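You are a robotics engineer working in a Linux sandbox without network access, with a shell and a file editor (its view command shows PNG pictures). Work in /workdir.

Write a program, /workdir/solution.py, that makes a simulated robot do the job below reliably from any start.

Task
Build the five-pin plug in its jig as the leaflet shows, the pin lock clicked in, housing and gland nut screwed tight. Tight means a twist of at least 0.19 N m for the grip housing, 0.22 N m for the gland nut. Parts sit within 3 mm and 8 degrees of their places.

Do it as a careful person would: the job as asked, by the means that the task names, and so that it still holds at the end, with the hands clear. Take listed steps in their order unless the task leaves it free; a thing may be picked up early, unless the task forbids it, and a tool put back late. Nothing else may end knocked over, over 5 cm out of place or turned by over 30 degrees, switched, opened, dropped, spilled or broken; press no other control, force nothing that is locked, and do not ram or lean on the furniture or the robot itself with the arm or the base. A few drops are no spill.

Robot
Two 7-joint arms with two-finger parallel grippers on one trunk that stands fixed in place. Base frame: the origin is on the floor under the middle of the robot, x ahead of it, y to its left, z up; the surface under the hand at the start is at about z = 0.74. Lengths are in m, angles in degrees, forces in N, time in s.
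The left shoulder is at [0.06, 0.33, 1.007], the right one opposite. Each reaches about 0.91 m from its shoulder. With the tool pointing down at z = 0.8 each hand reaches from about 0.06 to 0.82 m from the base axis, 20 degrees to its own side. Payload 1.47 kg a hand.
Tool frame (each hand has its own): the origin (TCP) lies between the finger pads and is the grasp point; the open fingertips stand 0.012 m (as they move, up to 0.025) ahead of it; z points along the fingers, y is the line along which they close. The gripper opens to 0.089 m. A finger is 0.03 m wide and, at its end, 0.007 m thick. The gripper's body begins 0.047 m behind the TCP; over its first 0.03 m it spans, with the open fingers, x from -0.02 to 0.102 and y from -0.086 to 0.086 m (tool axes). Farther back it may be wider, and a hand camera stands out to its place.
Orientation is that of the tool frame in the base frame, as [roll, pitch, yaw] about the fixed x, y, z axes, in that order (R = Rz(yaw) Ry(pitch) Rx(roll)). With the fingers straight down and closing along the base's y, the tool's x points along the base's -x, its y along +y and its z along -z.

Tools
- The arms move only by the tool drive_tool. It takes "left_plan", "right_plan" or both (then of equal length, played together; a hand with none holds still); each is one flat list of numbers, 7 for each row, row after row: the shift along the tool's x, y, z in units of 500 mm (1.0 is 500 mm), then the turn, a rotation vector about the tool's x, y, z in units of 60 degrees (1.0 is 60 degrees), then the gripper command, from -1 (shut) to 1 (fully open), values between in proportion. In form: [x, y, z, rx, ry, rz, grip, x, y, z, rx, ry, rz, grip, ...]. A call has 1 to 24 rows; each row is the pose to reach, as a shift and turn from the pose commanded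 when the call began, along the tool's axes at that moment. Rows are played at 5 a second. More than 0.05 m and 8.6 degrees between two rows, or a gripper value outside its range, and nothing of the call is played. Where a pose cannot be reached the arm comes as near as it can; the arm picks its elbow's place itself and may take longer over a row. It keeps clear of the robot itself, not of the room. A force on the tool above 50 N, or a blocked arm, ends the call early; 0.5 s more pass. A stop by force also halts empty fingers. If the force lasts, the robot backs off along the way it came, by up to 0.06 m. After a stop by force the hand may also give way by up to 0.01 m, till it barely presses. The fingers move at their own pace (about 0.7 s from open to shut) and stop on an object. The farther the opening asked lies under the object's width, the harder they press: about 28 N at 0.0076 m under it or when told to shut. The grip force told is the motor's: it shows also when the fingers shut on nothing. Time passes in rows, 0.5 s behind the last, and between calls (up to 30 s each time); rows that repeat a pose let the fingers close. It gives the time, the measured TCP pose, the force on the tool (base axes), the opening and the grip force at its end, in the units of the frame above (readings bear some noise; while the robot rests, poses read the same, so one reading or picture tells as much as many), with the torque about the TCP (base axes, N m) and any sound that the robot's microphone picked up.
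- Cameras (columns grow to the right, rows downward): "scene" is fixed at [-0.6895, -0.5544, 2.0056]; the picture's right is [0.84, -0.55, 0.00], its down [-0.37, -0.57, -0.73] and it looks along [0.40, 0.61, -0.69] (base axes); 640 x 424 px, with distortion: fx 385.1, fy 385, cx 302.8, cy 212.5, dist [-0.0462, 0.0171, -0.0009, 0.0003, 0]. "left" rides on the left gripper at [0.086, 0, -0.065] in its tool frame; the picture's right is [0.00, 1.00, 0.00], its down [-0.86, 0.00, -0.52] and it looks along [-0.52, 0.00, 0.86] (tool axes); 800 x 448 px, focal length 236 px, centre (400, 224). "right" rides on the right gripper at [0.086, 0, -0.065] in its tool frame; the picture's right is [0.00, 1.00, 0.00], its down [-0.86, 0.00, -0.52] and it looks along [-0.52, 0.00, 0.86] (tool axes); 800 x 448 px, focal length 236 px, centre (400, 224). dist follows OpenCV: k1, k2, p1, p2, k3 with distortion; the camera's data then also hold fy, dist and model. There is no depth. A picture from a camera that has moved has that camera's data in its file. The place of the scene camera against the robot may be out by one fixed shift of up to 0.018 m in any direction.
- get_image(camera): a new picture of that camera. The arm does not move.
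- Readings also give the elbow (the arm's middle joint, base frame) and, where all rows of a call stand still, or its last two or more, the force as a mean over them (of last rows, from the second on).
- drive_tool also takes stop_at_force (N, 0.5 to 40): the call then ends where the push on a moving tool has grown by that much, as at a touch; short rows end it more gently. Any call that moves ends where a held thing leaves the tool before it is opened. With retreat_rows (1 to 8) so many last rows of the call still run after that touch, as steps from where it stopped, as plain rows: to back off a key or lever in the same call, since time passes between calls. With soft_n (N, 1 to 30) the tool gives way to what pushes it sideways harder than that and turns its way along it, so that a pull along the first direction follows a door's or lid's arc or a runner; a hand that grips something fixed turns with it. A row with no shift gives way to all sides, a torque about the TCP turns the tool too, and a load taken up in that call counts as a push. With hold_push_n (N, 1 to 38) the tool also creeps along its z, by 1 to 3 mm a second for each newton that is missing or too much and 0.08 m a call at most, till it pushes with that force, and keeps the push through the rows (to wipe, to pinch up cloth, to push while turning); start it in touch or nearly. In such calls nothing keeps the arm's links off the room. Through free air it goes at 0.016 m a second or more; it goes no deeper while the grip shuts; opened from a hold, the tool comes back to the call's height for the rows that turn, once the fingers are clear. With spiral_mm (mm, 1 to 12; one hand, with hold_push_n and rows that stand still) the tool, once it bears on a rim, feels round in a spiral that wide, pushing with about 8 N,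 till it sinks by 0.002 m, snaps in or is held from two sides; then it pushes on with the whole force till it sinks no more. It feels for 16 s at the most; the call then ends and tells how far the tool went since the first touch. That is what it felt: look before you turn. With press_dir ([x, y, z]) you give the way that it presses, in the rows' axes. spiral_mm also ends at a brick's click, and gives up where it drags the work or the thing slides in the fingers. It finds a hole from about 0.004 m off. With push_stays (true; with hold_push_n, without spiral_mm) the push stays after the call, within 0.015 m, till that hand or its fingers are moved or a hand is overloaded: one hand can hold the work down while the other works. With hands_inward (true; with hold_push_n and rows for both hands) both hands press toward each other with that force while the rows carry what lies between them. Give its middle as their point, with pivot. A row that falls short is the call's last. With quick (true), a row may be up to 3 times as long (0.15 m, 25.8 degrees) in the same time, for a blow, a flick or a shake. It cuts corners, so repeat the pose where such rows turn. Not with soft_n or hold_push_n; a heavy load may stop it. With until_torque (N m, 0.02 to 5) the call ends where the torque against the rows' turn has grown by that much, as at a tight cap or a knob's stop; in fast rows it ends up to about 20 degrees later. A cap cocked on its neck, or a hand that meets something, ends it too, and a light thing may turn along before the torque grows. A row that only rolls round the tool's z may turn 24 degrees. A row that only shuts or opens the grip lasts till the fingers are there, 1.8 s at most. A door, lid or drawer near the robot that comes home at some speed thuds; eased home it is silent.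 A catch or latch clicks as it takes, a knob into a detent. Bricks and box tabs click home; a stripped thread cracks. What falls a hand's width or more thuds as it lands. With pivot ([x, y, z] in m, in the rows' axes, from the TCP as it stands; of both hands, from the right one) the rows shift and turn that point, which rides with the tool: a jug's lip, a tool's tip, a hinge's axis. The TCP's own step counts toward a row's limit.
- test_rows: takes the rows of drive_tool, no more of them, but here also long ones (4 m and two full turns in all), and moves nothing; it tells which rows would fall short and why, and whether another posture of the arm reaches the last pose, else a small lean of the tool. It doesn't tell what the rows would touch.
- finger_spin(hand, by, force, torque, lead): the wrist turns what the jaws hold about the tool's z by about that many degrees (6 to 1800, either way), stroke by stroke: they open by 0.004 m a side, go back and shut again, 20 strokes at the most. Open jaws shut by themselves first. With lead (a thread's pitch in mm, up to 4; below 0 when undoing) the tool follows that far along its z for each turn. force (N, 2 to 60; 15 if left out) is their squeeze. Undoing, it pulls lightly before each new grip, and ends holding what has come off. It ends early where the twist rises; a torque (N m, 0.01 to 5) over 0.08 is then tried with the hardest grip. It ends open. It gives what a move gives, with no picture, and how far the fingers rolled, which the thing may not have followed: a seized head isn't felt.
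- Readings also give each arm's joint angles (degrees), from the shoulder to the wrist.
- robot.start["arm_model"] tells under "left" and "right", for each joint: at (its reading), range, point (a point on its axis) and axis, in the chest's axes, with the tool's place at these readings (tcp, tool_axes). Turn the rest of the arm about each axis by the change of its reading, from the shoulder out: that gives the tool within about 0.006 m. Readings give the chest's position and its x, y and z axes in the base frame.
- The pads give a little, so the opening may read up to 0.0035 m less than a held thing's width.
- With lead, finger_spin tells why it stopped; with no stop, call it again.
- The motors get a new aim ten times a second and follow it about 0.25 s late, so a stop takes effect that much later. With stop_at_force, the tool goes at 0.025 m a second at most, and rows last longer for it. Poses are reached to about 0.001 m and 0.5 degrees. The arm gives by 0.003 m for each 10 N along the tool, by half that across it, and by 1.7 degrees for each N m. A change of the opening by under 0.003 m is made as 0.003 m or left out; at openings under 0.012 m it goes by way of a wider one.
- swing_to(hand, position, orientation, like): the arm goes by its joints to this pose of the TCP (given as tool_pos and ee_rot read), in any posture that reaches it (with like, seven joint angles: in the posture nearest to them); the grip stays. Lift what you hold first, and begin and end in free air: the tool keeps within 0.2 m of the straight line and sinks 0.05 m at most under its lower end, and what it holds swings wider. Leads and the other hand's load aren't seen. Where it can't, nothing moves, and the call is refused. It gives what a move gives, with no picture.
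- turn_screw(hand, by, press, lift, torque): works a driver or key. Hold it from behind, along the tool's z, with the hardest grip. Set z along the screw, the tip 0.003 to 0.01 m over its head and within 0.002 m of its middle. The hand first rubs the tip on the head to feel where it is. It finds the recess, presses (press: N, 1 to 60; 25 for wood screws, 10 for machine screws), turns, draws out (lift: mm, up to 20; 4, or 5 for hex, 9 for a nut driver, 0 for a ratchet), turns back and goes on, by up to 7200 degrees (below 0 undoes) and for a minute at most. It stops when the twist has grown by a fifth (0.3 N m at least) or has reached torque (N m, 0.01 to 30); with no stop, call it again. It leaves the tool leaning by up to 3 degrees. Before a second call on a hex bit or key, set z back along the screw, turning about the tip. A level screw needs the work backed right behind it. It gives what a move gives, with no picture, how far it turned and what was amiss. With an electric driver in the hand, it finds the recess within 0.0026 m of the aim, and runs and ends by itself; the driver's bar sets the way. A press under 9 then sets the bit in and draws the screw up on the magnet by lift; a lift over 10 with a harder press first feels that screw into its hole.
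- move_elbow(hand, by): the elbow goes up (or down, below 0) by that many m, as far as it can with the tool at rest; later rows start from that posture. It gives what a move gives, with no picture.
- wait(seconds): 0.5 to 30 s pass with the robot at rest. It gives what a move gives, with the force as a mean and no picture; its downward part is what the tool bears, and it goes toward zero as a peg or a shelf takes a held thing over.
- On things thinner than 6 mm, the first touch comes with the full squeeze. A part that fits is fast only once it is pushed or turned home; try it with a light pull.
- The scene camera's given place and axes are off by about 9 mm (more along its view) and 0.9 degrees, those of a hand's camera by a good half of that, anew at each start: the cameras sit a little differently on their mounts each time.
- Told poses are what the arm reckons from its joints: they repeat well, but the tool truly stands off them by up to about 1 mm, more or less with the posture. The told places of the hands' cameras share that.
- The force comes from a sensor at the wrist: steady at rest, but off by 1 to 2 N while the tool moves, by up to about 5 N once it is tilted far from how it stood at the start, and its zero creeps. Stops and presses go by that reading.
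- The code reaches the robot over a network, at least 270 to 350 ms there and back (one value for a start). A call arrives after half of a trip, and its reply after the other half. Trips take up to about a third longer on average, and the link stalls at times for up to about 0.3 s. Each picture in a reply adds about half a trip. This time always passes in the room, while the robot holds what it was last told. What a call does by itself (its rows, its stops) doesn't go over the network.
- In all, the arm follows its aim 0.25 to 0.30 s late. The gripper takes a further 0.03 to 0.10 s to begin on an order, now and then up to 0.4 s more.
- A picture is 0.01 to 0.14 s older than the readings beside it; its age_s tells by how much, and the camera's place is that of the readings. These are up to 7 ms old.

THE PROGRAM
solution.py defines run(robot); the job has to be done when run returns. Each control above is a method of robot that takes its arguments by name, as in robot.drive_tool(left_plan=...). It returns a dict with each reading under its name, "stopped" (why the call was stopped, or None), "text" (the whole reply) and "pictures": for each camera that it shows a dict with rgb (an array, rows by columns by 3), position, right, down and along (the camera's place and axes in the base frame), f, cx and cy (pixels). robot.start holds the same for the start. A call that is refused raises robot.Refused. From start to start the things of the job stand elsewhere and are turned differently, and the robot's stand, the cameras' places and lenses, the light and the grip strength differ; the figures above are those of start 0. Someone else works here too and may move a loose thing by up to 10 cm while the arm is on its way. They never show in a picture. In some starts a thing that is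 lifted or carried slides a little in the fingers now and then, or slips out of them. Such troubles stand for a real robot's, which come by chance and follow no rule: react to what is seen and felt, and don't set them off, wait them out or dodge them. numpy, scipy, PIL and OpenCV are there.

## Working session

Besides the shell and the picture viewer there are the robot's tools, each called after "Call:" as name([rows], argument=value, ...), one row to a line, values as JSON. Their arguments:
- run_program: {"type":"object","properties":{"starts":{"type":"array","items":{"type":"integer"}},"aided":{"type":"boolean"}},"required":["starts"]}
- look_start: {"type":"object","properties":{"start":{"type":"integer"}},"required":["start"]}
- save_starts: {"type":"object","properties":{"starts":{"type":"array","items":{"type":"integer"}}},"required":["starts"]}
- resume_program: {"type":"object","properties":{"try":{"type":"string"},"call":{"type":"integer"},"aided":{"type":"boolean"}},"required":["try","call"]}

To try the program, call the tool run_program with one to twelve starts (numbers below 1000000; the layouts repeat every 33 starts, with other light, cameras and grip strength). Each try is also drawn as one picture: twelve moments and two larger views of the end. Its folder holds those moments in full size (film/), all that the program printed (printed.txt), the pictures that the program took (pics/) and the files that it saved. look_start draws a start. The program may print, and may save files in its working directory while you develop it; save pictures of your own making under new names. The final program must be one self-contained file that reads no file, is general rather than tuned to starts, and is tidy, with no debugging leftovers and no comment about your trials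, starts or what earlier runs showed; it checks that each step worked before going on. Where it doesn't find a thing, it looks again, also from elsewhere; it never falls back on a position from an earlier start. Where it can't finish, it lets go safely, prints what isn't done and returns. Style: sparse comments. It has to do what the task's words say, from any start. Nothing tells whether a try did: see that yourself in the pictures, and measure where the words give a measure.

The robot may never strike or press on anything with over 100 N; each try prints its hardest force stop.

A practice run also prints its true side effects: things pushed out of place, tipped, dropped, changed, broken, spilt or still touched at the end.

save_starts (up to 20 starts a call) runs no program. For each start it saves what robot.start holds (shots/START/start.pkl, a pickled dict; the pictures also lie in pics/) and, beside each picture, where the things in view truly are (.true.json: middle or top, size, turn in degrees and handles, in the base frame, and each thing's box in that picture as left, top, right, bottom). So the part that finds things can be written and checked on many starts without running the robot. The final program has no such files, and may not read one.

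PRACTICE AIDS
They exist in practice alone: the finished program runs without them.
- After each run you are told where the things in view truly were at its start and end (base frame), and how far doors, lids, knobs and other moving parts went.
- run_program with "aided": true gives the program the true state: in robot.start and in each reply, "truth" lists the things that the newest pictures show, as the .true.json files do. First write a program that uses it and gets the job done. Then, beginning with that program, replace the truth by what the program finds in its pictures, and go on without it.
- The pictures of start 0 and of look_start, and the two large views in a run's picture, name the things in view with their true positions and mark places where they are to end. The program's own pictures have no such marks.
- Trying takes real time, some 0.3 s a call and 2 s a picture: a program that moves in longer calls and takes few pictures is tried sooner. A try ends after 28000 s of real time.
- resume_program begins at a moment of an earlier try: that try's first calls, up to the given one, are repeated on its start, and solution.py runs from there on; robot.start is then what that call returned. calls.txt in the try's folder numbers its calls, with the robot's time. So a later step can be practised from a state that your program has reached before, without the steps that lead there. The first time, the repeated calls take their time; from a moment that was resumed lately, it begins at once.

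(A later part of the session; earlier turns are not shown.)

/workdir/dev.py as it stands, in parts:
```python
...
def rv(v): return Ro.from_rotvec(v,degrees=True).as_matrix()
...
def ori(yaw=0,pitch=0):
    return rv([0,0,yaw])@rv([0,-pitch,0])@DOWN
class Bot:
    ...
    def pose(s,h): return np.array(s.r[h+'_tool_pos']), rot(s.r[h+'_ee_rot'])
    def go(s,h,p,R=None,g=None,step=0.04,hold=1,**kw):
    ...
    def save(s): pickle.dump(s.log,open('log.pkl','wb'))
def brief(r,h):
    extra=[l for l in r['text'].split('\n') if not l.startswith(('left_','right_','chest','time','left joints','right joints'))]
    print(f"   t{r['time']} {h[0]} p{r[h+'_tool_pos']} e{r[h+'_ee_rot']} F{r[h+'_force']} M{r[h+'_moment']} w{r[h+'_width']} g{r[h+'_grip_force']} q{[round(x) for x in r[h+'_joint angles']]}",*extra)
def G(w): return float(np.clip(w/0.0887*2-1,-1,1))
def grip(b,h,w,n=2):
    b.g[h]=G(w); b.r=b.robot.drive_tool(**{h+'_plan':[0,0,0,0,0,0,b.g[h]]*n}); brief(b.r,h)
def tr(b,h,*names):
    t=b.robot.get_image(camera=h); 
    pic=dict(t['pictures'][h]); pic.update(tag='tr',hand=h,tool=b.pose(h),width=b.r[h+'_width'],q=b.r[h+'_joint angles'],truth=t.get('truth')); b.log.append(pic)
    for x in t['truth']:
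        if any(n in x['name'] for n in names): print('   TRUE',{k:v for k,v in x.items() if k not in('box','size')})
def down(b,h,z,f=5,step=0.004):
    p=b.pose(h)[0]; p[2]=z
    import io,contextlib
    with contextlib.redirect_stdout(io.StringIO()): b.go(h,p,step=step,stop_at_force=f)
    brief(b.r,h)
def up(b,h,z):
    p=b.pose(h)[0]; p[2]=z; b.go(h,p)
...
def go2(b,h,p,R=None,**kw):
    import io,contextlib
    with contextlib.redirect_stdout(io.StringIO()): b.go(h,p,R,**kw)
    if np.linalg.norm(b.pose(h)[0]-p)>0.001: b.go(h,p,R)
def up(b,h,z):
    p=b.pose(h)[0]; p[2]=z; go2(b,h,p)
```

```bash
cd /workdir; cat > solution.py <<'EOF'
import sys; sys.path.insert(0,'/workdir')
from dev import *
def run(robot):
    b=Bot(robot); h='right'
    def T(n,h):
        t=robot.get_image(camera=h)['truth']
        x=[x for x in t if n in x['name']][0]; return np.array(x['centre'])+[0,-0.0007,0],x['yaw']
    b.r=robot.swing_to(hand='right',position=[0.45,-0.3,1.05],orientation=[180,0,90],like=[4,0,0,110,0,70,-90]); brief(b.r,h)
    b.r=robot.swing_to(hand='left',position=[0.4,0.4,1.05],orientation=[180,0,90],like=[0,0,0,110,0,70,90]); brief(b.r,'left')
    b.go(h,[0.7575,-0.2105,0.88],ori(-20),g=G(0.03)); b.go(h,[0.7575,-0.2105,0.82]); b.go(h,[0.7575,-0.2105,0.782],step=0.01)
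    grip(b,h,0); up(b,h,0.86); b.go(h,[0.52,-0.05,0.86],ori(-83)); b.go(h,[0.52,-0.05,0.79]); down(b,h,0.775,3); grip(b,h,0.03); up(b,h,0.88)
    a=rv([0,0,-86])@rv([0,99.4,0])@np.array([0,0,1.]); c=np.array([0.4947,-0.2021,0.7658]); P=c+a*0.0125
    R=ori(-86,-60)
    b.go(h,P+[0,0,0.2],ori(-86),g=1); b.go(h,P+[0,0,0.1],R); b.go(h,P+[0,0,0.05],R); down(b,h,P[2]+0.002,6,0.01)
    grip(b,h,0.0); up(b,h,0.9)
    b.go(h,[0.5,-0.15,0.9],ori(-86,39.4)); b.go(h,[0.5,-0.15,0.9],ori(0,39.4)); b.go(h,[0.5,-0.15,0.83]); down(b,h,0.79,4); grip(b,h,0.0887); 
    p,R=b.pose(h); b.go(h,p-R[:,2]*0.06); up(b,h,0.95)
    for n,p,R,z,y in (('seal',[0.5695,-0.2894],ori(-90),0.770,-0.06),('nut',[0.6255,-0.1317],ori(-90),0.770,0.0),('ring',[0.8107,-0.1204],ori(40,22),0.7705,0.06)):
        if n=='ring':
            for yw in (-150,-270,-320): b.go(h,[0.6,-0.25,0.95],ori(yw))
        b.go(h,p+[0.9],R,g=G(0.055)); b.go(h,p+[0.82],R,stop_at_force=8); b.go(h,p+[z],R,step=0.01,stop_at_force=8); grip(b,h,0); up(b,h,0.9)
        if n=='ring':
            b.go(h,[0.6,-0.25,0.95]); b.go(h,[0.55,-0.2,0.95],ori(-200,22)); b.go(h,[0.55,-0.1,0.95],ori(-90,22))
        b.go(h,[0.40,y,0.9]); b.go(h,[0.40,y,0.79]); down(b,h,0.76,3); grip(b,h,0.055); up(b,h,0.9)
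    b.go(h,[0.4,-0.45,1.0],ori(-90))
    h='left'
    b.go(h,[0.5,0.2,1.0],ori(-120))
    b.go(h,[0.4858,0.1027,0.87],ori(-120))
    p,yw=T('shell',h); print(p,yw); p=p-0.002*np.array([np.cos(np.radians(yw-90)),np.sin(np.radians(yw-90)),0])
    b.go(h,[p[0],p[1],0.87]); b.go(h,[p[0],p[1],0.793],step=0.015)
    grip(b,h,0.05); up(b,h,0.86)
    J=np.array([0.630,0.0993,0])
    b.go(h,J+[0,0,0.86],ori(-120-90-yw)); b.go(h,J+[0,0,0.835]); down(b,h,0.795,6)
    grip(b,h,0.0887); up(b,h,0.92)
    for k,y in enumerate((0.31,0.25,0.28,0.34,0.37)):
        top=0.825 if k==0 else 0.82
        R=ori(-25)
        b.go(h,[0.7,y-0.0007,0.92],R,g=G(0.02)); b.go(h,[0.7,y-0.0007,0.86],R); b.go(h,[0.7,y-0.0007,top+0.024-0.011],R,step=0.01)
        grip(b,h,0.0); b.go(h,[0.7,y-0.0007,0.88],R,step=0.01); up(b,h,0.93)
        a=np.pi+k*2*np.pi/5; H=J+0.015*np.array([np.cos(a),np.sin(a),0])
        b.go(h,H+[0,0,0.93],R); b.go(h,H+[0,0,0.908],R); down(b,h,0.84 if k==0 else 0.860,4)
        grip(b,h,0.018); up(b,h,0.93)
    print('=== lock')
    def pick(n,z,w,yaw=-90):
        b.go(h,[0.45,0.0,1.0],ori(yaw)); p=T(n,h)[0]*[1,1,0]
        b.go(h,p+[0,0,0.97],ori(yaw),g=G(w)); b.go(h,p+[0,0,z+0.05]); p,yw=T(n,h); p=p*[1,1,0]; b.go(h,p+[0,0,z+0.04]); b.go(h,p+[0,0,z],step=0.01); grip(b,h,0); up(b,h,0.97); return yw
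    yw=pick('pin lock',0.790,0.03); go2(b,h,J+[0,0,0.95],ori(-90-90-yw)); go2(b,h,J+[0,0,0.893]); down(b,h,0.86,8); tr(b,h,'lock')
    down(b,h,0.86,15); tr(b,h,'lock')
    grip(b,h,0.03); up(b,h,0.89); grip(b,h,0); down(b,h,0.86,3); tr(b,h,'lock')
    for f in (8,14,20,28):
        b.r=robot.drive_tool(left_plan=[0,0,0,0,0,0,-1]*6,hold_push_n=f); brief(b.r,h); tr(b,h,'lock')
    b.r=robot.wait(seconds=1); brief(b.r,h)
    b.go(h,b.pose(h)[0]+[0,0,0.02]); brief(b.r,h);tr(b,h,'lock')
    up(b,h,0.97)
    print('=== housing')
    pick('grip housing',0.815,0.08); go2(b,h,J+[0,0,0.97]); go2(b,h,J+[0,0,0.91],step=0.01); down(b,h,0.86,5)
    b.r=robot.finger_spin(hand=h,by=1200,lead=4,torque=0.3); brief(b.r,h); up(b,h,0.98); tr(b,h,'housing')
    print('=== seal')
    pick('cord seal',0.761+0.0245-0.009,0.05); go2(b,h,J+[0,0,0.97],ori(-90)); go2(b,h,J+[0,0,0.95]); tr(b,h,'seal'); down(b,h,0.925,5); tr(b,h,'seal')
    grip(b,h,0.04); up(b,h,0.96); tr(b,h,'seal'); grip(b,h,0); down(b,h,0.925,3); tr(b,h,'seal')
    for f in (8,14,20):
        b.r=robot.drive_tool(left_plan=[0,0,0,0,0,0,-1]*6,hold_push_n=f); brief(b.r,h)
    up(b,h,0.96); tr(b,h,'seal'); up(b,h,0.98)
    print('=== ring')
    pick('clamp ring',0.768,0.05); go2(b,h,J+[0,0,0.97],ori(-90)); go2(b,h,J+[0,0,0.955]); tr(b,h,'ring'); down(b,h,0.925,5); tr(b,h,'ring')
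    grip(b,h,0.05); up(b,h,0.96); tr(b,h,'ring','seal'); up(b,h,0.98)
    print('=== nut')
    pick('gland nut',0.767,0.065); go2(b,h,J+[0,0,0.97],ori(-90)); go2(b,h,J+[0,0,0.955]); tr(b,h,'nut'); down(b,h,0.9,5); tr(b,h,'nut')
    b.r=robot.finger_spin(hand=h,by=1800,lead=3,torque=0.3); brief(b.r,h); tr(b,h,'nut','housing')
    b.save()
EOF
```

```text
(no output)
```

Call:
run_program(starts=[0], aided=true)

```text
start 0: the program ran to its end; ended at 561 s after 298 calls; force stops 3, the hardest at 66 N; side effects: none; picture: runs/011_start0/film.png
truly, at the start (base frame, m): front shell middle [0.486, 0.105, 0.774], turned -165.0 degrees; brass pin middle [0.7, 0.37, 0.783], turned -90.0 degrees; brass pin middle [0.7, 0.34, 0.783], turned -90.0 degrees; green-banded earth pin middle [0.7, 0.31, 0.785], turned -90.0 degrees; brass pin middle [0.7, 0.28, 0.783], turned -90.0 degrees; brass pin middle [0.7, 0.25, 0.783], turned -90.0 degrees; cord seal middle [0.571, -0.288, 0.75], turned -40.0 degrees; clamp ring middle [0.811, -0.118, 0.747], turned -174.0 degrees; pin lock middle [0.758, -0.209, 0.76], turned -27.0 degrees; grip housing middle [0.496, -0.2, 0.766], turned -85.0 degrees; gland nut middle [0.626, -0.13, 0.756], turned -93.0 degrees
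truly, at the end (base frame, m): front shell middle [0.452, -0.007, 0.774], turned 45.0 degrees; cord seal middle [0.64, 0.104, 0.764], turned -94.0 degrees; clamp ring middle [0.536, -0.045, 0.756], turned -79.0 degrees; pin lock middle [0.746, -0.262, 0.76], turned -40.0 degrees; grip housing middle [0.451, -0.006, 0.843], turned -44.0 degrees; gland nut middle [0.396, 0.005, 0.756], turned -107.0 degrees; leaflet middle [0.848, 0.141, 0.873], turned -94.0 degrees; scrap tray middle [0.64, -0.58, 0.755], turned -90.0 degrees
amp ring', 'centre': [0.629, 0.101, 0.936], 'yaw': 55.0, 'tilt': 1, 'foot_top_z': [0.928, 0.943]}
   t523.9 l p[0.6295, 0.0991, 0.9245] e[-179.9, 0.0, 90.0] F[-0.1, -0.2, 0.1] M[0.06, -0.02, 0.02] w0.0311 g28.5 q[22, 30, 0, 83, 0, 67, 112]
   TRUE {'name': 'clamp ring', 'centre': [0.63, 0.101, 0.905], 'yaw': 55.0, 'tilt': 1, 'foot_top_z': [0.898, 0.913]}
   t526.1 l p[0.6295, 0.0991, 0.9247] e[-179.9, 0.0, 90.0] F[0.0, -0.2, 0.1] M[0.07, 0.0, 0.02] w0.05 g0.0 q[22, 30, 0, 83, 0, 67, 112] heard: thud
   TRUE {'name': 'cord seal', 'centre': [0.64, 0.104, 0.764], 'yaw': -94.0, 'tilt': 90, 'foot_top_z': [0.749, 0.778]}
   TRUE {'name': 'clamp ring', 'centre': [0.536, -0.045, 0.756], 'yaw': -79.0, 'tilt': 90, 'foot_top_z': [0.734, 0.777]}
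=== nut
short left [0.399  0.0033 0.817 ] [ 0.4209 -0.0083  0.8669] stopped in row 5 (left hand): the force on the tool passed its limit at 59 N (the readings are from after the stop); the commanded pose is now the measured one
short left [0.396  0.0043 0.807 ] [ 0.4247 -0.0081  0.8619] stopped in row 3 (left hand): the force on the tool passed its limit at 66 N (the readings are from after the stop); the commanded pose is now the measured one
short left [0.396  0.0043 0.767 ] [ 0.4266 -0.0121  0.8609] stopped in row 6 (left hand): the force on the tool passed its limit at 62 N (the readings are from after the stop); the commanded pose is now the measured one
   t546.9 l p[0.4296, -0.0143, 0.8702] e[166.1, 7.1, 91.0] F[1.6, 2.1, 19.5] M[0.24, -0.01, 0.01] w0.0468 g14.1 q[39, 6, 5, 132, -12, 28, 145] stops so far: 3, the hardest at 66 N
   TRUE {'name': 'gland nut', 'centre': [0.396, 0.005, 0.756], 'yaw': -107.0, 'tilt': 0, 'foot_top_z': [0.74, 0.772]}
   t557.4 l p[0.6302, 0.0983, 0.8998] e[180.0, -0.1, 89.9] F[0.0, -0.3, 0.0] M[0.08, -0.01, 0.01] w0.0317 g18.7 q[24, 32, -2, 85, 1, 64, 111] stops so far: 3, the hardest at 66 N
   TRUE {'name': 'gland nut', 'centre': [0.396, 0.005, 0.756], 'yaw': -107.0, 'tilt': 0, 'foot_top_z': [0.74, 0.772]}
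   t560.3 l p[0.6302, 0.0983, 0.8999] e[180.0, -0.1, 89.9] F[0.1, -0.1, -0.1] M[0.05, 0.0, 0.01] w0.0317 g18.3 q[24, 32, -2, 85, 1, 64, 111] stops so far: 3, the hardest at 66 N fingers rolled: 0.0 strokes: 0 stopped: the jaws are shut, and hold nothing
   TRUE {'name': 'grip housing', 'centre': [0.451, -0.006, 0.843], 'yaw': -44.0, 'tilt': 0, 'foot_top_z': [0.79, 0.895]}
   TRUE {'name': 'gland nut', 'centre': [0.396, 0.005, 0.756], 'yaw': -107.0, 'tilt': 0, 'foot_top_z': [0.74, 0.772]}
```

```bash
cd /workdir; cut -c1-260 runs/011_start0/printed.txt | head -120
```

```text
   t2.9 r p[0.4498, -0.3002, 1.0501] e[-180.0, 0.0, 90.1] F[0.1, 0.0, -0.2] M[-0.01, 0.03, -0.01] w0.0887 g0.2 q[6, -17, -1, 121, 0, 76, -86]
   t5.1 l p[0.3994, 0.3996, 1.0499] e[-180.0, 0.0, 89.9] F[0.3, -0.3, 0.0] M[0.04, 0.05, 0.0] w0.0887 g0.0 q[-13, -26, 1, 128, 0, 78, 78]
   t13.1 r p[0.7572, -0.2098, 0.7825] e[-179.9, 0.1, 159.6] F[-0.1, 0.2, -0.1] M[-0.03, -0.02, 0.01] w0.0 g22.9 q[7, 64, 6, 49, -6, 67, -148]
   t20.6 r p[0.5202, -0.0497, 0.7749] e[-179.8, 0.0, 97.3] F[0.1, 0.0, 0.0] M[0.0, 0.02, 0.0] w0.0 g23.0 q[30, 29, 1, 112, -1, 39, -66]
   t22.3 r p[0.5202, -0.0497, 0.7751] e[-179.8, 0.0, 97.3] F[0.1, -0.1, 0.0] M[0.01, 0.02, 0.01] w0.0301 g0.1 q[30, 29, 1, 112, -1, 39, -66]
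   t33.1 r p[0.4954, -0.2148, 0.7652] e[180.0, -60.0, 94.1] F[-0.3, 0.0, -0.5] M[0.07, -0.02, -0.05] w0.0884 g0.0 q[4, 34, -15, 121, 70, 75, -156]
   t35.3 r p[0.4954, -0.2149, 0.7651] e[180.0, -60.0, 94.1] F[-0.1, -0.1, -0.4] M[0.04, -0.04, -0.06] w0.0497 g27.5 q[4, 34, -15, 121, 70, 75, -156]
   t48.2 r p[0.4999, -0.1505, 0.8071] e[179.6, 39.2, 179.7] F[-1.1, -0.4, -0.8] M[0.02, -0.18, 0.01] w0.0497 g27.6 q[30, 11, -10, 138, -117, 13, -44] stopped in row 8 (right hand): the force on the tool changed by as much as was asked; the commanded pose now l
   t49.8 r p[0.4999, -0.1505, 0.8071] e[179.6, 39.2, 179.7] F[-0.7, -0.3, -1.1] M[0.02, -0.18, 0.01] w0.0887 g0.0 q[30, 11, -10, 138, -117, 13, -45]
   t66.9 r p[0.5696, -0.2885, 0.7705] e[179.7, 0.2, 90.1] F[0.0, 0.2, 0.8] M[-0.03, 0.01, -0.01] w0.02 g27.8 q[25, 27, -21, 119, 15, 36, -96]
   t76.6 r p[0.3999, -0.0596, 0.7707] e[179.8, 0.2, 90.0] F[0.0, 0.2, -0.1] M[-0.01, -0.01, -0.01] w0.02 g27.9 q[48, 14, -10, 136, 4, 29, -54] stopped in row 7 (right hand): the force on the tool changed by as much as was asked; the commanded pose now lies on 
   t78.3 r p[0.3999, -0.0596, 0.7706] e[179.8, 0.2, 90.0] F[-0.1, 0.1, -0.1] M[-0.01, -0.02, -0.01] w0.0547 g0.0 q[48, 14, -10, 136, 4, 29, -54]
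   t91.8 r p[0.6257, -0.1322, 0.7703] e[179.8, 0.1, 90.0] F[-0.2, 0.2, -0.1] M[-0.05, 0.0, -0.03] w0.0425 g27.6 q[32, 40, -15, 96, 13, 46, -78]
short right [0.4  0.   0.79] [0.4007 0.0007 0.7984] stopped in row 3 (right hand): the held thing left the tool; the commanded pose is now the measured one
   t99.0 r p[0.401, 0.0009, 0.7954] e[179.9, -0.2, 90.1] F[-0.1, 0.1, 0.3] M[-0.04, 0.01, -0.02] w0.0 g22.1 q[53, 17, -8, 127, 4, 36, -49] stopped in row 3 (right hand): the force on the tool changed by as much as was asked; the commanded pose now lies on the 
   t100.6 r p[0.4006, 0.0013, 0.7951] e[179.9, -0.2, 90.1] F[0.1, 0.0, -0.1] M[-0.01, 0.01, -0.02] w0.0547 g0.0 q[53, 17, -8, 127, 4, 36, -49]
   t123.5 r p[0.8108, -0.1203, 0.7706] e[179.8, 21.7, -140.1] F[-0.7, 0.3, -0.5] M[0.03, -0.12, -0.04] w0.0311 g27.7 q[27, 70, -30, 50, 48, 50, 133]
   t142.5 r p[0.3996, 0.0602, 0.7712] e[-179.9, 22.1, 90.3] F[0.4, -0.6, 1.0] M[0.04, 0.09, -0.05] w0.0308 g27.7 q[59, 37, -6, 97, -10, 64, -31] stopped in row 7 (right hand): the force on the tool changed by as much as was asked; the commanded pose now lies o
   t144.0 r p[0.3995, 0.0603, 0.7712] e[-179.9, 22.1, 90.3] F[0.5, -0.3, 0.4] M[0.06, 0.08, -0.05] w0.0547 g0.0 q[59, 37, -6, 97, -10, 64, -31]
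[0.486  0.1043 0.774 ] -165.0
   t161.2 l p[0.4854, 0.1023, 0.793] e[179.7, -0.2, 60.3] F[-0.1, -0.5, 0.4] M[0.08, -0.01, 0.0] w0.0628 g27.8 q[9, 19, 19, 126, -11, 36, 96]
   t169.8 l p[0.6304, 0.0992, 0.805] e[-179.9, -0.1, 134.6] F[0.8, -1.1, 0.2] M[0.05, -0.02, 0.01] w0.0628 g27.8 q[17, 39, 6, 90, -5, 52, 160] stopped in row 10 (left hand): the force on the tool changed by as much as was asked; the commanded pose now lies on 
   t171.3 l p[0.6303, 0.0994, 0.8047] e[-179.9, -0.1, 134.6] F[-0.2, -0.2, 0.1] M[0.06, -0.03, 0.0] w0.0887 g0.0 q[17, 39, 6, 90, -5, 52, 160]
   t180.0 l p[0.7, 0.3091, 0.8379] e[179.7, 0.2, 154.9] F[-0.2, -0.1, 0.3] M[0.0, -0.02, 0.0] w0.0124 g28.0 q[3, 40, -1, 81, 1, 58, 156]
   t191.7 l p[0.6147, 0.0994, 0.8467] e[180.0, 0.0, 154.9] F[0.3, 0.0, 0.8] M[0.0, -0.01, 0.0] w0.0124 g28.0 q[29, 32, -7, 93, 5, 55, 174] stopped in row 18 (left hand): the force on the tool changed by as much as was asked; the commanded pose now lies on the 
   t193.1 l p[0.6147, 0.0994, 0.8467] e[180.0, 0.0, 154.9] F[0.0, 0.1, 0.2] M[0.0, 0.0, 0.0] w0.018 g0.0 q[29, 32, -7, 93, 5, 55, 174]
   t201.6 l p[0.6996, 0.2493, 0.8328] e[-179.9, 0.0, 155.2] F[0.0, -0.2, 0.5] M[0.03, 0.0, 0.01] w0.0101 g28.1 q[15, 43, -11, 79, 9, 59, 158]
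   t212.0 l p[0.6256, 0.0851, 0.8601] e[179.9, 0.0, 155.0] F[0.0, 0.0, 0.2] M[0.01, -0.01, 0.01] w0.0101 g27.9 q[31, 34, -10, 87, 6, 59, 175]
   t213.4 l p[0.6257, 0.0851, 0.8603] e[179.9, 0.0, 155.0] F[0.1, -0.1, 0.1] M[0.02, 0.01, 0.01] w0.0187 g0.0 q[31, 34, -10, 87, 6, 59, 175]
   t221.9 l p[0.7007, 0.2796, 0.8334] e[179.9, -0.2, 154.9] F[0.1, -0.2, 0.6] M[0.05, 0.0, 0.01] w0.0101 g27.8 q[14, 42, -14, 79, 11, 60, 154]
   t233.7 l p[0.6422, 0.0909, 0.8607] e[179.9, -0.1, 155.0] F[-0.1, -0.1, 0.1] M[0.03, -0.04, 0.01] w0.0095 g27.4 q[30, 37, -10, 83, 7, 61, 173]
   t235.2 l p[0.6423, 0.0909, 0.8611] e[179.9, 0.0, 155.2] F[-0.2, -0.5, 0.3] M[0.08, -0.04, 0.0] w0.0187 g0.1 q[30, 37, -10, 83, 7, 61, 174]
   t243.9 l p[0.6997, 0.339, 0.8338] e[179.7, 0.0, 155.0] F[0.1, -0.5, 0.3] M[0.06, 0.0, 0.0] w0.0101 g28.5 q[10, 42, -15, 81, 11, 59, 148]
   t255.1 l p[0.6425, 0.109, 0.8596] e[-179.9, 0.0, 155.0] F[-0.1, 0.1, 0.1] M[0.0, -0.02, 0.0] w0.0101 g28.1 q[28, 36, -10, 85, 7, 60, 172]
   t256.6 l p[0.6425, 0.1091, 0.8598] e[-179.9, 0.0, 155.0] F[0.1, 0.0, 0.5] M[0.01, 0.0, 0.0] w0.0187 g0.0 q[28, 36, -10, 85, 7, 60, 172]
   t265.0 l p[0.7006, 0.3695, 0.8337] e[-179.8, -0.1, 155.1] F[-0.2, 0.3, 1.2] M[0.05, -0.01, 0.0] w0.0101 g28.4 q[7, 43, -15, 79, 12, 60, 145]
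   t276.3 l p[0.6248, 0.1146, 0.8597] e[179.9, 0.2, 154.8] F[0.6, -0.5, -0.2] M[0.0, 0.0, 0.0] w0.0101 g27.6 q[29, 32, -10, 91, 6, 57, 172]
   t277.7 l p[0.6249, 0.1146, 0.8599] e[179.9, 0.2, 154.8] F[0.3, -0.1, 0.0] M[0.03, 0.03, 0.0] w0.0187 g0.1 q[29, 32, -10, 91, 6, 57, 172]
=== lock
short left [ 0.746  -0.2627  0.97  ] [ 0.5804 -0.1146  0.9867] None
short left [ 0.746  -0.2627  0.84  ] [ 0.5804 -0.1145  0.9857] None
short left [ 0.746  -0.2627  0.83  ] [ 0.5803 -0.1156  0.9844] None
short left [ 0.6632 -0.1891  0.8872] [ 0.5809 -0.1161  0.9824] None
short left [ 0.6634 -0.1894  0.8862] [ 0.5815 -0.1165  0.9801] None
short left [ 0.6637 -0.1896  0.8851] [ 0.5827 -0.1172  0.9785] None
short left [ 0.6643 -0.19    0.8842] [ 0.5834 -0.1177  0.9761] None
short left [ 0.6647 -0.1902  0.8831] [ 0.5842 -0.1181  0.974 ] None
short left [ 0.6651 -0.1904  0.882 ] [ 0.5846 -0.1185  0.9724] None
short left [ 0.6653 -0.1906  0.8812] [ 0.5842 -0.1193  0.9712] None
short left [ 0.6651 -0.191   0.8806] [ 0.5854 -0.1201  0.9687] None
short left [ 0.6657 -0.1914  0.8794] [ 0.5859 -0.1204  0.9666] None
short left [ 0.666  -0.1915  0.8783] [ 0.5867 -0.1209  0.9648] None
short left [ 0.6663 -0.1918  0.8774] [ 0.5874 -0.1213  0.9629] None
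short left [ 0.6667 -0.192   0.8765] [ 0.5878 -0.1215  0.9606] None
short left [ 0.6669 -0.1921  0.8753] [ 0.5878 -0.1223  0.9586] None
short left [ 0.6669 -0.1925  0.8743] [ 0.588  -0.1223  0.9572] None
short left [ 0.667  -0.1925  0.8736] [ 0.5892 -0.123   0.9547] None
short left [ 0.6676 -0.1928  0.8724] [ 0.5901 -0.1232  0.9528] None
short left [ 0.668  -0.193   0.8714] [ 0.591  -0.1244  0.9508] None
short left [ 0.6685 -0.1935  0.8704] [ 0.5916 -0.1248  0.9485] None
short left [ 0.6688 -0.1937  0.8693] [ 0.5917 -0.125   0.9472] None
short left [ 0.6688 -0.1938  0.8686] [ 0.5925 -0.1254  0.9464] None
short left [ 0.6693 -0.194   0.8682] [ 0.5925 -0.1261  0.9447] None
short left [ 0.6693 -0.1944  0.8674] [ 0.5933 -0.1264  0.9432] None
short left [ 0.6696 -0.1945  0.8666] [ 0.5937 -0.1268  0.9414] None
short left [ 0.6699 -0.1948  0.8657] [ 0.5941 -0.127   0.9401] None
short left [ 0.67   -0.1948  0.8651] [ 0.5935 -0.1278  0.9394] None
short left [ 0.6697 -0.1952  0.8647] [ 0.5937 -0.1277  0.9385] None
short left [ 0.6698 -0.1952  0.8643] [ 0.5944 -0.1282  0.9375] None
short left [ 0.6702 -0.1955  0.8638] [ 0.5946 -0.1284  0.9365] None
short left [ 0.6703 -0.1956  0.8632] [ 0.5952 -0.1285  0.9344] None
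short left [ 0.6706 -0.1956  0.8622] [ 0.5958 -0.129   0.9321] None
short left [ 0.6709 -0.1959  0.861 ] [ 0.5958 -0.129   0.9323] None
short left [ 0.6709 -0.1959  0.8611] [ 0.5964 -0.1294  0.931 ] None
short left [ 0.6712 -0.1961  0.8605] [ 0.5963 -0.1289  0.9302] None
short left [ 0.6712 -0.1958  0.8601] [ 0.5968 -0.1294  0.9287] None
short left [ 0.6714 -0.1961  0.8593] [ 0.5969 -0.1307  0.9279] None
short left [ 0.6714 -0.1967  0.8589] [ 0.5969 -0.1307  0.9264] None
short left [ 0.6714 -0.1967  0.8582] [ 0.5974 -0.1308  0.9242] None
short left [ 0.6717 -0.1967  0.8571] [ 0.5981 -0.1315  0.9232] None
short left [ 0.672  -0.1971  0.8566] [ 0.5981 -0.1313  0.9225] None
short left [ 0.672  -0.197   0.8563] [ 0.5991 -0.1319  0.9217] None
short left [ 0.6725 -0.1973  0.8558] [ 0.5998 -0.1322  0.921 ] None
short left [ 0.6729 -0.1974  0.8555] [ 0.5992 -0.1322  0.9193] None
short left [ 0.6726 -0.1975  0.8547] [ 0.6002 -0.1326  0.9183] None
short left [ 0.6731 -0.1976  0.8542] [ 0.6002 -0.1326  0.9183] None
short left [ 0.6731 -0.1976  0.8542] [ 0.6001 -0.1327  0.9174] None
short left [ 0.6731 -0.1977  0.8537] [ 0.6006 -0.1341  0.9158] None
short left [ 0.6733 -0.1984  0.8529] [ 0.6011 -0.1344  0.9148] None
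short left [ 0.6735 -0.1985  0.8524] [ 0.602  -0.1345  0.9129] None
short left [ 0.746  -0.2627  0.79  ] [ 0.6023 -0.1346  0.9118] None
   t343.7 l p[0.6022, -0.1346, 0.9117] e[178.7, 1.0, 90.0] F[0.0, -0.1, 0.3] M[0.04, 0.0, 0.01] w0.0 g22.3 q[40, 66, 0, 24, -1, 89, 131]
short left [ 0.6022 -0.1346  0.97  ] [ 0.5998 -0.1334  0.924 ] None
   t352.7 l p[0.6296, 0.0997, 0.8596] e[180.0, 0.1, 40.1] F[0.0, -0.2, 0.4] M[0.05, -0.01, 0.01] w0.0 g23.1 q[18, 34, 5, 88, -3, 58, 64]
   TRUE {'name': 'pin lock', 'centre': [0.746, -0.262, 0.76], 'yaw': -40.0, 'tilt': 0, 'foot_top_z': [0.74, 0.779]}
   t354.5 l p[0.6297, 0.0996, 0.8598] e[180.0, 0.1, 40.1] F[0.3, -0.4, 0.5] M[0.09, 0.04, 0.01] w0.0 g22.6 q[18, 34, 5, 88, -3, 58, 64]
   TRUE {'name': 'pin lock', 'centre': [0.746, -0.262, 0.76], 'yaw': -40.0, 'tilt': 0, 'foot_top_z': [0.74, 0.779]}
   t356.4 l p[0.6297, 0.0996, 0.8598] e[180.0, 0.1, 40.1] F[0.2, -0.2, 0.5] M[0.05, 0.03, 0.02] w0.0301 g0.1 q[18, 34, 5, 88, -3, 58, 64]
   t360.4 l p[0.6294, 0.1003, 0.8899] e[180.0, 0.1, 40.1] F[0.0, 0.0, 0.5] M[0.02, 0.0, 0.01] w0.0 g22.5 q[18, 32, 5, 86, -3, 62, 64]
   t363.2 l p[0.6293, 0.1005, 0.8598] e[180.0, 0.1, 40.1] F[0.1, -0.1, 0.2] M[0.04, 0.0, 0.01] w0.0 g22.6 q[18, 34, 5, 88, -3, 58, 64]
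   TRUE {'name': 'pin lock', 'centre': [0.746, -0.262, 0.76], 'yaw': -40.0, 'tilt': 0, 'foot_top_z': [0.74, 0.779]}
   t365.8 l p[0.6307, 0.0996, 0.8584] e[179.7, -0.3, 40.1] F[-2.2, 0.6, 8.3] M[0.11, -0.04, 0.04] w0.0 g22.2 q[18, 34, 5, 88, -3, 58, 64]
   TRUE {'name': 'pin lock', 'centre': [0.746, -0.262, 0.76], 'yaw': -40.0, 'tilt': 0, 'foot_top_z': [0.74, 0.779]}
   t368.3 l p[0.6314, 0.0993, 0.8584] e[179.5, -0.3, 40.1] F[-4.2, 1.2, 13.5] M[0.11, 0.0, 0.03] w0.0 g22.2 q[18, 34, 5, 88, -3, 57, 64]
   TRUE {'name': 'pin lock', 'centre': [0.746, -0.262, 0.76], 'yaw': -40.0, 'tilt': 0, 'foot_top_z': [0.74, 0.779]}
   t370.9 l p[0.6323, 0.0992, 0.8584] e[179.3, -0.3, 40.1] F[-6.6, 2.2, 20.7] M[0.09, 0.09, 0.04] w0.0 g22.1 q[18, 34, 5, 88, -3, 57, 64]
   TRUE {'name': 'pin lock', 'centre': [0.746, -0.262, 0.76], 'yaw': -40.0, 'tilt': 0, 'foot_top_z': [0.74, 0.779]}
   t373.5 l p[0.6326, 0.099, 0.8584] e[179.2, -0.4, 40.2] F[-10.3, 3.8, 27.8] M[0.12, 0.16, 0.05] w0.0 g22.2 q[18, 34, 5, 88, -3, 57, 64]
   TRUE {'name': 'pin lock', 'centre': [0.746, -0.262, 0.76], 'yaw': -40.0, 'tilt': 0, 'foot_top_z': [0.74, 0.779]}
   t375.8 l p[0.6325, 0.0989, 0.8584] e[179.2, -0.4, 40.2] F[-10.4, 4.1, 27.7] M[0.08, 0.18, 0.05] w0.0 g21.9 q[18, 34, 5, 88, -3, 57, 64]
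short left [0.6325 0.0989 0.8784] [0.6298 0.1003 0.8581] None
   t377.1 l p[0.6298, 0.1003, 0.8581] e[180.0, 0.1, 40.1] F[0.2, 0.0, 0.5] M[0.03, 0.03, 0.01] w0.0 g22.2 q[18, 34, 5, 88, -3, 58, 64]
   TRUE {'name': 'pin lock', 'centre': [0.746, -0.262, 0.76], 'yaw': -40.0, 'tilt': 0, 'foot_top_z': [0.74, 0.779]}
=== housing
   t393.4 l p[0.5009, -0.1501, 0.8151] e[179.9, -0.3, 90.1] F[-0.1, -0.1, 0.3] M[0.03, -0.02, 0.01] w0.0481 g27.5 q[43, 45, 6, 77, -5, 58, 140]
   t404.0 l p[0.6298, 0.099, 0.8853] e[179.9, -0.3, 90.1] F[-0.1, -0.3, 0.9] M[0.05, -0.02, 0.01] w0.0481 g28.1 q[20, 32, 2, 86, -2, 62, 113] stopped in row 9 (left hand): the force on the tool changed by as much as was asked; the commanded pose now lies on th
   t453.8 l p[0.6296, 0.0985, 0.8799] e[-179.4, 0.2, -42.3] F[0.0, -0.2, 0.0] M[0.05, 0.0, 0.01] w0.0716 g0.1 q[11, 33, 14, 86, -10, 61, -14] fingers rolled: 710.0 strokes: 6 stopped: the twist at the wrist rose to the torque asked for
   TRUE {'name': 'grip housing', 'centre': [0.63, 0.099, 0.935], 'yaw': -178.0, 'tilt': 0, 'foot_top_z': [0.882, 0.987]}
=== seal
   t471.8 l p[0.4003, -0.0593, 0.7764] e[-179.9, 0.1, 90.0] F[0.3, -0.2, 0.4] M[0.04, 0.03, 0.02] w0.0196 g28.0 q[40, 26, 9, 118, -6, 37, 143]
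```

View /workdir/runs/011_start0/film.png

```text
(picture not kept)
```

```bash
cd /workdir; python - <<'EOF'
s=open('solution.py').read()
s=s.replace("b.go(h,[0.7575,-0.2105,0.88],ori(-20),g=G(0.03)); b.go(h,[0.7575,-0.2105,0.82]); b.go(h,[0.7575,-0.2105,0.782],step=0.01)",
"b.go(h,[0.7575,-0.2105,0.88],ori(-20),g=G(0.03)); b.go(h,[0.7575,-0.2105,0.83]); p,yw=T('lock',h); print(p); b.go(h,[p[0],p[1],0.83]); b.go(h,[p[0],p[1],0.782],step=0.01)")
s=s.replace("b.r=robot.finger_spin(hand=h,by=1200,lead=4,torque=0.3); brief(b.r,h);","b.r=robot.finger_spin(hand=h,by=1200,lead=4,torque=0.3); b.g[h]=G(0.08); brief(b.r,h);")
s=s.replace("b.go(h,p+[0.9],R,g=G(0.055)); b.go(h,p+[0.82],R,stop_at_force=8);","b.go(h,p+[0.9],R,g=G(0.055)); b.go(h,p+[0.82],R,stop_at_force=8); p=list(T({'ring':'clamp'}.get(n,n),h)[0][:2]); b.go(h,p+[0.82],R);")
s=s.replace("b.go(h,[0.40,y,0.9]); b.go(h,[0.40,y,0.79])","b.go(h,[0.40,y,0.9]); b.go(h,[0.40,y,0.79])")
open('solution.py','w').write(s)
EOF
```

```text
(no output)
```

Call:
run_program(starts=[0], aided=true)

```text
start 0: the program ran to its end; ended at 574 s after 259 calls; force stops 0; side effects: none; picture: runs/012_start0/film.png
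truly, at the start (base frame, m): front shell middle [0.486, 0.105, 0.774], turned -165.0 degrees; brass pin middle [0.7, 0.37, 0.783], turned -90.0 degrees; brass pin middle [0.7, 0.34, 0.783], turned -90.0 degrees; green-banded earth pin middle [0.7, 0.31, 0.785], turned -90.0 degrees; brass pin middle [0.7, 0.28, 0.783], turned -90.0 degrees; brass pin middle [0.7, 0.25, 0.783], turned -90.0 degrees; cord seal middle [0.571, -0.288, 0.75], turned -40.0 degrees; clamp ring middle [0.811, -0.118, 0.747], turned -174.0 degrees; pin lock middle [0.758, -0.209, 0.76], turned -27.0 degrees; grip housing middle [0.496, -0.2, 0.766], turned -85.0 degrees; gland nut middle [0.626, -0.13, 0.756], turned -93.0 degrees
truly, at the end (base frame, m): front shell middle [0.628, 0.099, 0.786], turned -92.0 degrees; cord seal middle [0.63, 0.099, 0.908], turned -52.0 degrees; clamp ring middle [0.63, 0.099, 0.914], turned 29.0 degrees; grip housing middle [0.63, 0.099, 0.855], turned 174.0 degrees; gland nut middle [0.63, 0.099, 0.911], turned 153.0 degrees; leaflet middle [0.848, 0.141, 0.873], turned -94.0 degrees; scrap tray middle [0.64, -0.58, 0.755], turned -90.0 degrees
.6, 0.2, 90.0] F[-3.0, 0.7, 14.5] M[0.2, 0.12, 0.03] w0.0 g23.0 q[22, 30, 0, 81, 0, 69, 112]
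   t452.9 l p[0.6326, 0.0985, 0.9399] e[179.3, 0.2, 90.0] F[-4.0, 0.9, 20.1] M[0.26, 0.17, 0.02] w0.0 g22.6 q[22, 30, 0, 81, 0, 68, 112]
   TRUE {'name': 'cord seal', 'centre': [0.629, 0.1, 0.908], 'yaw': -39.0, 'tilt': 0, 'foot_top_z': [0.897, 0.918]}
=== ring
   t469.0 l p[0.4006, 0.0623, 0.7682] e[-179.8, 0.0, 90.0] F[0.0, -0.5, 0.1] M[0.1, -0.01, 0.01] w0.0308 g27.9 q[33, 15, 5, 136, -2, 29, 130]
   TRUE {'name': 'clamp ring', 'centre': [0.63, 0.1, 0.934], 'yaw': 39.0, 'tilt': 0, 'foot_top_z': [0.927, 0.942]}
   t478.6 l p[0.6303, 0.0993, 0.9453] e[179.9, -0.2, 90.0] F[0.3, -0.2, 0.4] M[0.04, 0.06, 0.02] w0.0308 g27.6 q[23, 30, -1, 80, 0, 70, 112] stopped in row 5 (left hand): the force on the tool changed by as much as was asked; the commanded pose now lies on the row's line, as far along as the tool got
   TRUE {'name': 'clamp ring', 'centre': [0.631, 0.1, 0.925], 'yaw': 39.0, 'tilt': 0, 'foot_top_z': [0.918, 0.932]}
   t480.6 l p[0.6304, 0.0992, 0.9457] e[179.8, -0.2, 90.0] F[0.3, -0.1, 0.4] M[0.05, 0.03, 0.01] w0.0497 g0.1 q[23, 30, -1, 80, 0, 70, 112]
   TRUE {'name': 'cord seal', 'centre': [0.63, 0.1, 0.908], 'yaw': -39.0, 'tilt': 0, 'foot_top_z': [0.897, 0.918]}
   TRUE {'name': 'clamp ring', 'centre': [0.631, 0.1, 0.92], 'yaw': 40.0, 'tilt': 12, 'foot_top_z': [0.909, 0.931]}
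=== nut
   t495.5 l p[0.4001, -0.0002, 0.7665] e[-179.7, -0.2, 90.1] F[0.3, 0.0, 0.2] M[0.04, 0.04, 0.02] w0.0425 g28.0 q[38, 21, 6, 127, -4, 32, 137]
   TRUE {'name': 'gland nut', 'centre': [0.63, 0.101, 0.944], 'yaw': -94.0, 'tilt': 0, 'foot_top_z': [0.928, 0.96]}
   t507.9 l p[0.6307, 0.0991, 0.9473] e[179.7, -0.1, 89.7] F[-0.2, 0.0, 0.2] M[0.04, -0.03, 0.02] w0.0425 g27.7 q[23, 30, -1, 80, 0, 70, 112] stopped in row 5 (left hand): the force on the tool changed by as much as was asked; the commanded pose now lies on the row's line, as far along as the tool got
   TRUE {'name': 'gland nut', 'centre': [0.631, 0.1, 0.937], 'yaw': -94.0, 'tilt': 0, 'foot_top_z': [0.92, 0.953]}
   t573.5 l p[0.6298, 0.0986, 0.9377] e[179.5, 0.6, 159.7] F[0.3, -0.2, 0.0] M[0.07, 0.05, 0.01] w0.0628 g0.1 q[-5, 35, 38, 81, -22, 71, -165] fingers rolled: 1190.0 strokes: 7
   TRUE {'name': 'grip housing', 'centre': [0.63, 0.099, 0.855], 'yaw': 174.0, 'tilt': 0, 'foot_top_z': [0.802, 0.907]}
   TRUE {'name': 'gland nut', 'centre': [0.63, 0.099, 0.911], 'yaw': 153.0, 'tilt': 0, 'foot_top_z': [0.895, 0.927]}
```

```bash
cd /workdir; sed -n '/=== lock/,$p' runs/012_start0/printed.txt | cut -c1-300; grep -n "left the tool" runs/012_start0/printed.txt | cut -c1-200; tail -5 runs/012_start0/calls.txt | cut -c1-300
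```

```text
=== lock
   t298.9 l p[0.5206, -0.05, 0.7901] e[-179.9, 0.0, 90.2] F[0.0, -0.1, 0.1] M[0.03, 0.0, 0.0] w0.0124 g27.9 q[38, 36, 2, 96, -2, 48, 131]
   t307.7 l p[0.6309, 0.0985, 0.8645] e[180.0, -0.1, 89.9] F[-2.1, 0.6, 6.3] M[0.07, 0.09, 0.0] w0.0124 g27.3 q[24, 34, -3, 87, 2, 59, 111]
   TRUE {'name': 'pin lock', 'centre': [0.631, 0.1, 0.834], 'yaw': -90.0, 'tilt': 0, 'foot_top_z': [0.814, 0.853]}
   t309.7 l p[0.631, 0.0985, 0.8643] e[179.9, -0.1, 89.9] F[-3.8, 1.2, 11.8] M[0.09, 0.16, 0.01] w0.0124 g27.5 q[24, 34, -3, 87, 2, 59, 111]
   TRUE {'name': 'pin lock', 'centre': [0.631, 0.1, 0.834], 'yaw': -90.0, 'tilt': 0, 'foot_top_z': [0.814, 0.853]}
   t312.8 l p[0.6308, 0.0986, 0.8645] e[180.0, -0.1, 89.9] F[-0.3, -0.1, 0.5] M[0.04, -0.05, 0.0] w0.0301 g0.2 q[24, 34, -3, 87, 2, 59, 111]
   t316.9 l p[0.6305, 0.0984, 0.8901] e[180.0, -0.1, 89.9] F[0.1, -0.2, 0.2] M[0.05, 0.02, 0.0] w0.0 g21.7 q[24, 32, -3, 85, 2, 62, 111]
   t318.9 l p[0.6311, 0.0984, 0.8778] e[180.0, -0.1, 89.9] F[0.0, -0.2, 0.8] M[0.06, 0.02, 0.01] w0.0 g22.6 q[25, 33, -3, 86, 2, 61, 111] stopped in row 5 (left hand): the force on the tool changed by as much as was asked; the commanded pose now lies on the row's line, as far along as the tool got
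   TRUE {'name': 'pin lock', 'centre': [0.631, 0.1, 0.834], 'yaw': -90.0, 'tilt': 0, 'foot_top_z': [0.814, 0.854]}
   t321.5 l p[0.6315, 0.0983, 0.8776] e[179.8, 0.0, 89.9] F[-2.3, 0.8, 8.1] M[0.06, 0.11, 0.02] w0.0 g22.4 q[25, 33, -3, 86, 2, 60, 111]
   TRUE {'name': 'pin lock', 'centre': [0.631, 0.1, 0.834], 'yaw': -90.0, 'tilt': 0, 'foot_top_z': [0.814, 0.854]}
   t324.1 l p[0.6328, 0.0975, 0.877] e[179.6, 0.0, 89.9] F[-3.5, 1.0, 13.8] M[0.13, 0.14, 0.01] w0.0 g22.6 q[25, 33, -3, 86, 2, 60, 111]
   TRUE {'name': 'pin lock', 'centre': [0.632, 0.099, 0.833], 'yaw': -90.0, 'tilt': 3, 'foot_top_z': [0.812, 0.854]}
   t326.7 l p[0.6324, 0.0977, 0.8765] e[179.6, 0.0, 90.0] F[-8.3, 2.9, 20.9] M[0.19, 0.27, 0.03] w0.0 g22.1 q[25, 33, -3, 86, 2, 60, 111] heard: snap
   TRUE {'name': 'pin lock', 'centre': [0.632, 0.099, 0.833], 'yaw': -90.0, 'tilt': 2, 'foot_top_z': [0.812, 0.854]}
   t329.3 l p[0.6328, 0.0976, 0.8766] e[179.4, 0.1, 90.0] F[-11.1, 4.2, 28.8] M[0.2, 0.36, 0.04] w0.0 g21.4 q[25, 33, -3, 86, 2, 60, 111]
   TRUE {'name': 'pin lock', 'centre': [0.632, 0.099, 0.833], 'yaw': -90.0, 'tilt': 3, 'foot_top_z': [0.812, 0.854]}
   t331.6 l p[0.633, 0.0975, 0.8767] e[179.4, 0.1, 90.0] F[-10.7, 3.9, 28.7] M[0.21, 0.36, 0.02] w0.0 g22.0 q[25, 33, -3, 86, 2, 60, 111]
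short left [0.633  0.0975 0.8967] [0.631  0.0985 0.8765] None
   t333.0 l p[0.631, 0.0985, 0.8765] e[180.0, -0.1, 89.9] F[-0.1, -0.2, 0.4] M[0.03, 0.04, 0.01] w0.0 g21.9 q[25, 33, -3, 86, 2, 61, 111]
   TRUE {'name': 'pin lock', 'centre': [0.63, 0.1, 0.833], 'yaw': -90.0, 'tilt': 0, 'foot_top_z': [0.813, 0.852]}
=== housing
short left [ 0.502  -0.1487  0.97  ] [ 0.5008 -0.1493  0.9685] None
   t348.9 l p[0.5018, -0.1493, 0.8151] e[-179.8, -0.2, 89.9] F[-0.2, -0.1, 0.3] M[0.04, -0.03, 0.01] w0.0484 g27.8 q[45, 45, 4, 76, -3, 59, 139]
   t359.5 l p[0.6303, 0.0985, 0.8884] e[-179.9, -0.1, 89.9] F[-0.1, 0.0, 0.1] M[0.01, -0.08, 0.01] w0.0475 g26.1 q[24, 32, -3, 85, 2, 62, 111] stopped in row 7 (left hand): the force on the tool changed by as much as was asked; the commanded pose now lies on the row's line, as far along as the tool 
   t409.6 l p[0.6291, 0.0993, 0.8819] e[179.4, 0.7, -33.6] F[-0.2, 0.0, 0.4] M[0.02, -0.04, 0.01] w0.0707 g0.1 q[13, 34, 12, 85, -7, 63, -8] fingers rolled: 703.0 strokes: 6 stopped: the twist at the wrist rose to the torque asked for
   TRUE {'name': 'grip housing', 'centre': [0.63, 0.1, 0.855], 'yaw': 176.0, 'tilt': 0, 'foot_top_z': [0.802, 0.907]}
=== seal
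   t426.5 l p[0.4001, -0.0586, 0.7771] e[-179.9, 0.2, 89.9] F[-1.4, -1.1, 2.4] M[-0.02, -0.01, 0.0] w0.0196 g28.3 q[41, 25, 8, 118, -6, 37, 143]
   TRUE {'name': 'cord seal', 'centre': [0.631, 0.099, 0.924], 'yaw': -42.0, 'tilt': 0, 'foot_top_z': [0.913, 0.934]}
   t439.1 l p[0.6305, 0.0987, 0.9426] e[-179.9, 0.1, 90.0] F[-0.1, -0.1, -0.2] M[0.13, 0.01, 0.01] w0.0196 g27.7 q[22, 30, 0, 80, 0, 70, 112] stopped in row 5 (left hand): the force on the tool changed by as much as was asked; the commanded pose now lies on the row's line, as far along as the tool g
   TRUE {'name': 'cord seal', 'centre': [0.631, 0.099, 0.917], 'yaw': -42.0, 'tilt': 0, 'foot_top_z': [0.906, 0.927]}
   t441.1 l p[0.6309, 0.0984, 0.9437] e[-179.9, 0.1, 89.9] F[0.0, -0.3, 0.3] M[0.06, 0.0, 0.01] w0.0396 g0.0 q[22, 30, 0, 80, 0, 70, 112]
   TRUE {'name': 'cord seal', 'centre': [0.628, 0.102, 0.912], 'yaw': -40.0, 'tilt': 22, 'foot_top_z': [0.897, 0.927]}
   t444.4 l p[0.6305, 0.0988, 0.9595] e[-179.9, 0.1, 89.9] F[0.4, -0.1, 0.1] M[0.04, 0.05, 0.01] w0.0 g22.3 q[22, 29, 0, 78, 0, 72, 112]
   t446.2 l p[0.6305, 0.0989, 0.9502] e[-179.9, 0.1, 89.9] F[0.2, -0.4, 0.2] M[0.07, 0.03, 0.01] w0.0 g22.9 q[22, 30, 0, 80, 0, 71, 112] stopped in row 4 (left hand): the force on the tool changed by as much as was asked; the commanded pose now lies on the row's line, as far along as the tool got
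   TRUE {'name': 'cord seal', 'centre': [0.63, 0.099, 0.908], 'yaw': -39.0, 'tilt': 0, 'foot_top_z': [0.897, 0.918]}
   t448.8 l p[0.6311, 0.0987, 0.9414] e[179.8, 0.2, 89.9] F[0.1, -0.2, 6.4] M[0.07, 0.04, 0.02] w0.0 g21.6 q[22, 30, 0, 81, 0, 69, 112]
   t450.9 l p[0.6317, 0.0985, 0.9402] e[179.6, 0.2, 90.0] F[-3.0, 0.7, 14.5] M[0.2, 0.12, 0.03] w0.0 g23.0 q[22, 30, 0, 81, 0, 69, 112]
   t452.9 l p[0.6326, 0.0985, 0.9399] e[179.3, 0.2, 90.0] F[-4.0, 0.9, 20.1] M[0.26, 0.17, 0.02] w0.0 g22.6 q[22, 30, 0, 81, 0, 68, 112]
   TRUE {'name': 'cord seal', 'centre': [0.629, 0.1, 0.908], 'yaw': -39.0, 'tilt': 0, 'foot_top_z': [0.897, 0.918]}
=== ring
   t469.0 l p[0.4006, 0.0623, 0.7682] e[-179.8, 0.0, 90.0] F[0.0, -0.5, 0.1] M[0.1, -0.01, 0.01] w0.0308 g27.9 q[33, 15, 5, 136, -2, 29, 130]
   TRUE {'name': 'clamp ring', 'centre': [0.63, 0.1, 0.934], 'yaw': 39.0, 'tilt': 0, 'foot_top_z': [0.927, 0.942]}
   t478.6 l p[0.6303, 0.0993, 0.9453] e[179.9, -0.2, 90.0] F[0.3, -0.2, 0.4] M[0.04, 0.06, 0.02] w0.0308 g27.6 q[23, 30, -1, 80, 0, 70, 112] stopped in row 5 (left hand): the force on the tool changed by as much as was asked; the commanded pose now lies on the row's line, as far along as the tool go
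   TRUE {'name': 'clamp ring', 'centre': [0.631, 0.1, 0.925], 'yaw': 39.0, 'tilt': 0, 'foot_top_z': [0.918, 0.932]}
   t480.6 l p[0.6304, 0.0992, 0.9457] e[179.8, -0.2, 90.0] F[0.3, -0.1, 0.4] M[0.05, 0.03, 0.01] w0.0497 g0.1 q[23, 30, -1, 80, 0, 70, 112]
   TRUE {'name': 'cord seal', 'centre': [0.63, 0.1, 0.908], 'yaw': -39.0, 'tilt': 0, 'foot_top_z': [0.897, 0.918]}
   TRUE {'name': 'clamp ring', 'centre': [0.631, 0.1, 0.92], 'yaw': 40.0, 'tilt': 12, 'foot_top_z': [0.909, 0.931]}
=== nut
   t495.5 l p[0.4001, -0.0002, 0.7665] e[-179.7, -0.2, 90.1] F[0.3, 0.0, 0.2] M[0.04, 0.04, 0.02] w0.0425 g28.0 q[38, 21, 6, 127, -4, 32, 137]
   TRUE {'name': 'gland nut', 'centre': [0.63, 0.101, 0.944], 'yaw': -94.0, 'tilt': 0, 'foot_top_z': [0.928, 0.96]}
   t507.9 l p[0.6307, 0.0991, 0.9473] e[179.7, -0.1, 89.7] F[-0.2, 0.0, 0.2] M[0.04, -0.03, 0.02] w0.0425 g27.7 q[23, 30, -1, 80, 0, 70, 112] stopped in row 5 (left hand): the force on the tool changed by as much as was asked; the commanded pose now lies on the row's line, as far along as the tool g
   TRUE {'name': 'gland nut', 'centre': [0.631, 0.1, 0.937], 'yaw': -94.0, 'tilt': 0, 'foot_top_z': [0.92, 0.953]}
   t573.5 l p[0.6298, 0.0986, 0.9377] e[179.5, 0.6, 159.7] F[0.3, -0.2, 0.0] M[0.07, 0.05, 0.01] w0.0628 g0.1 q[-5, 35, 38, 81, -22, 71, -165] fingers rolled: 1190.0 strokes: 7
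   TRUE {'name': 'grip housing', 'centre': [0.63, 0.099, 0.855], 'yaw': 174.0, 'tilt': 0, 'foot_top_z': [0.802, 0.907]}
   TRUE {'name': 'gland nut', 'centre': [0.63, 0.099, 0.911], 'yaw': 153.0, 'tilt': 0, 'foot_top_z': [0.895, 0.927]}
255 505.9 s get_image
256 507.9 s drive_tool
257 508.2 s get_image
258 573.5 s finger_spin
259 573.8 s get_image
```

View /workdir/runs/012_start0/film.png

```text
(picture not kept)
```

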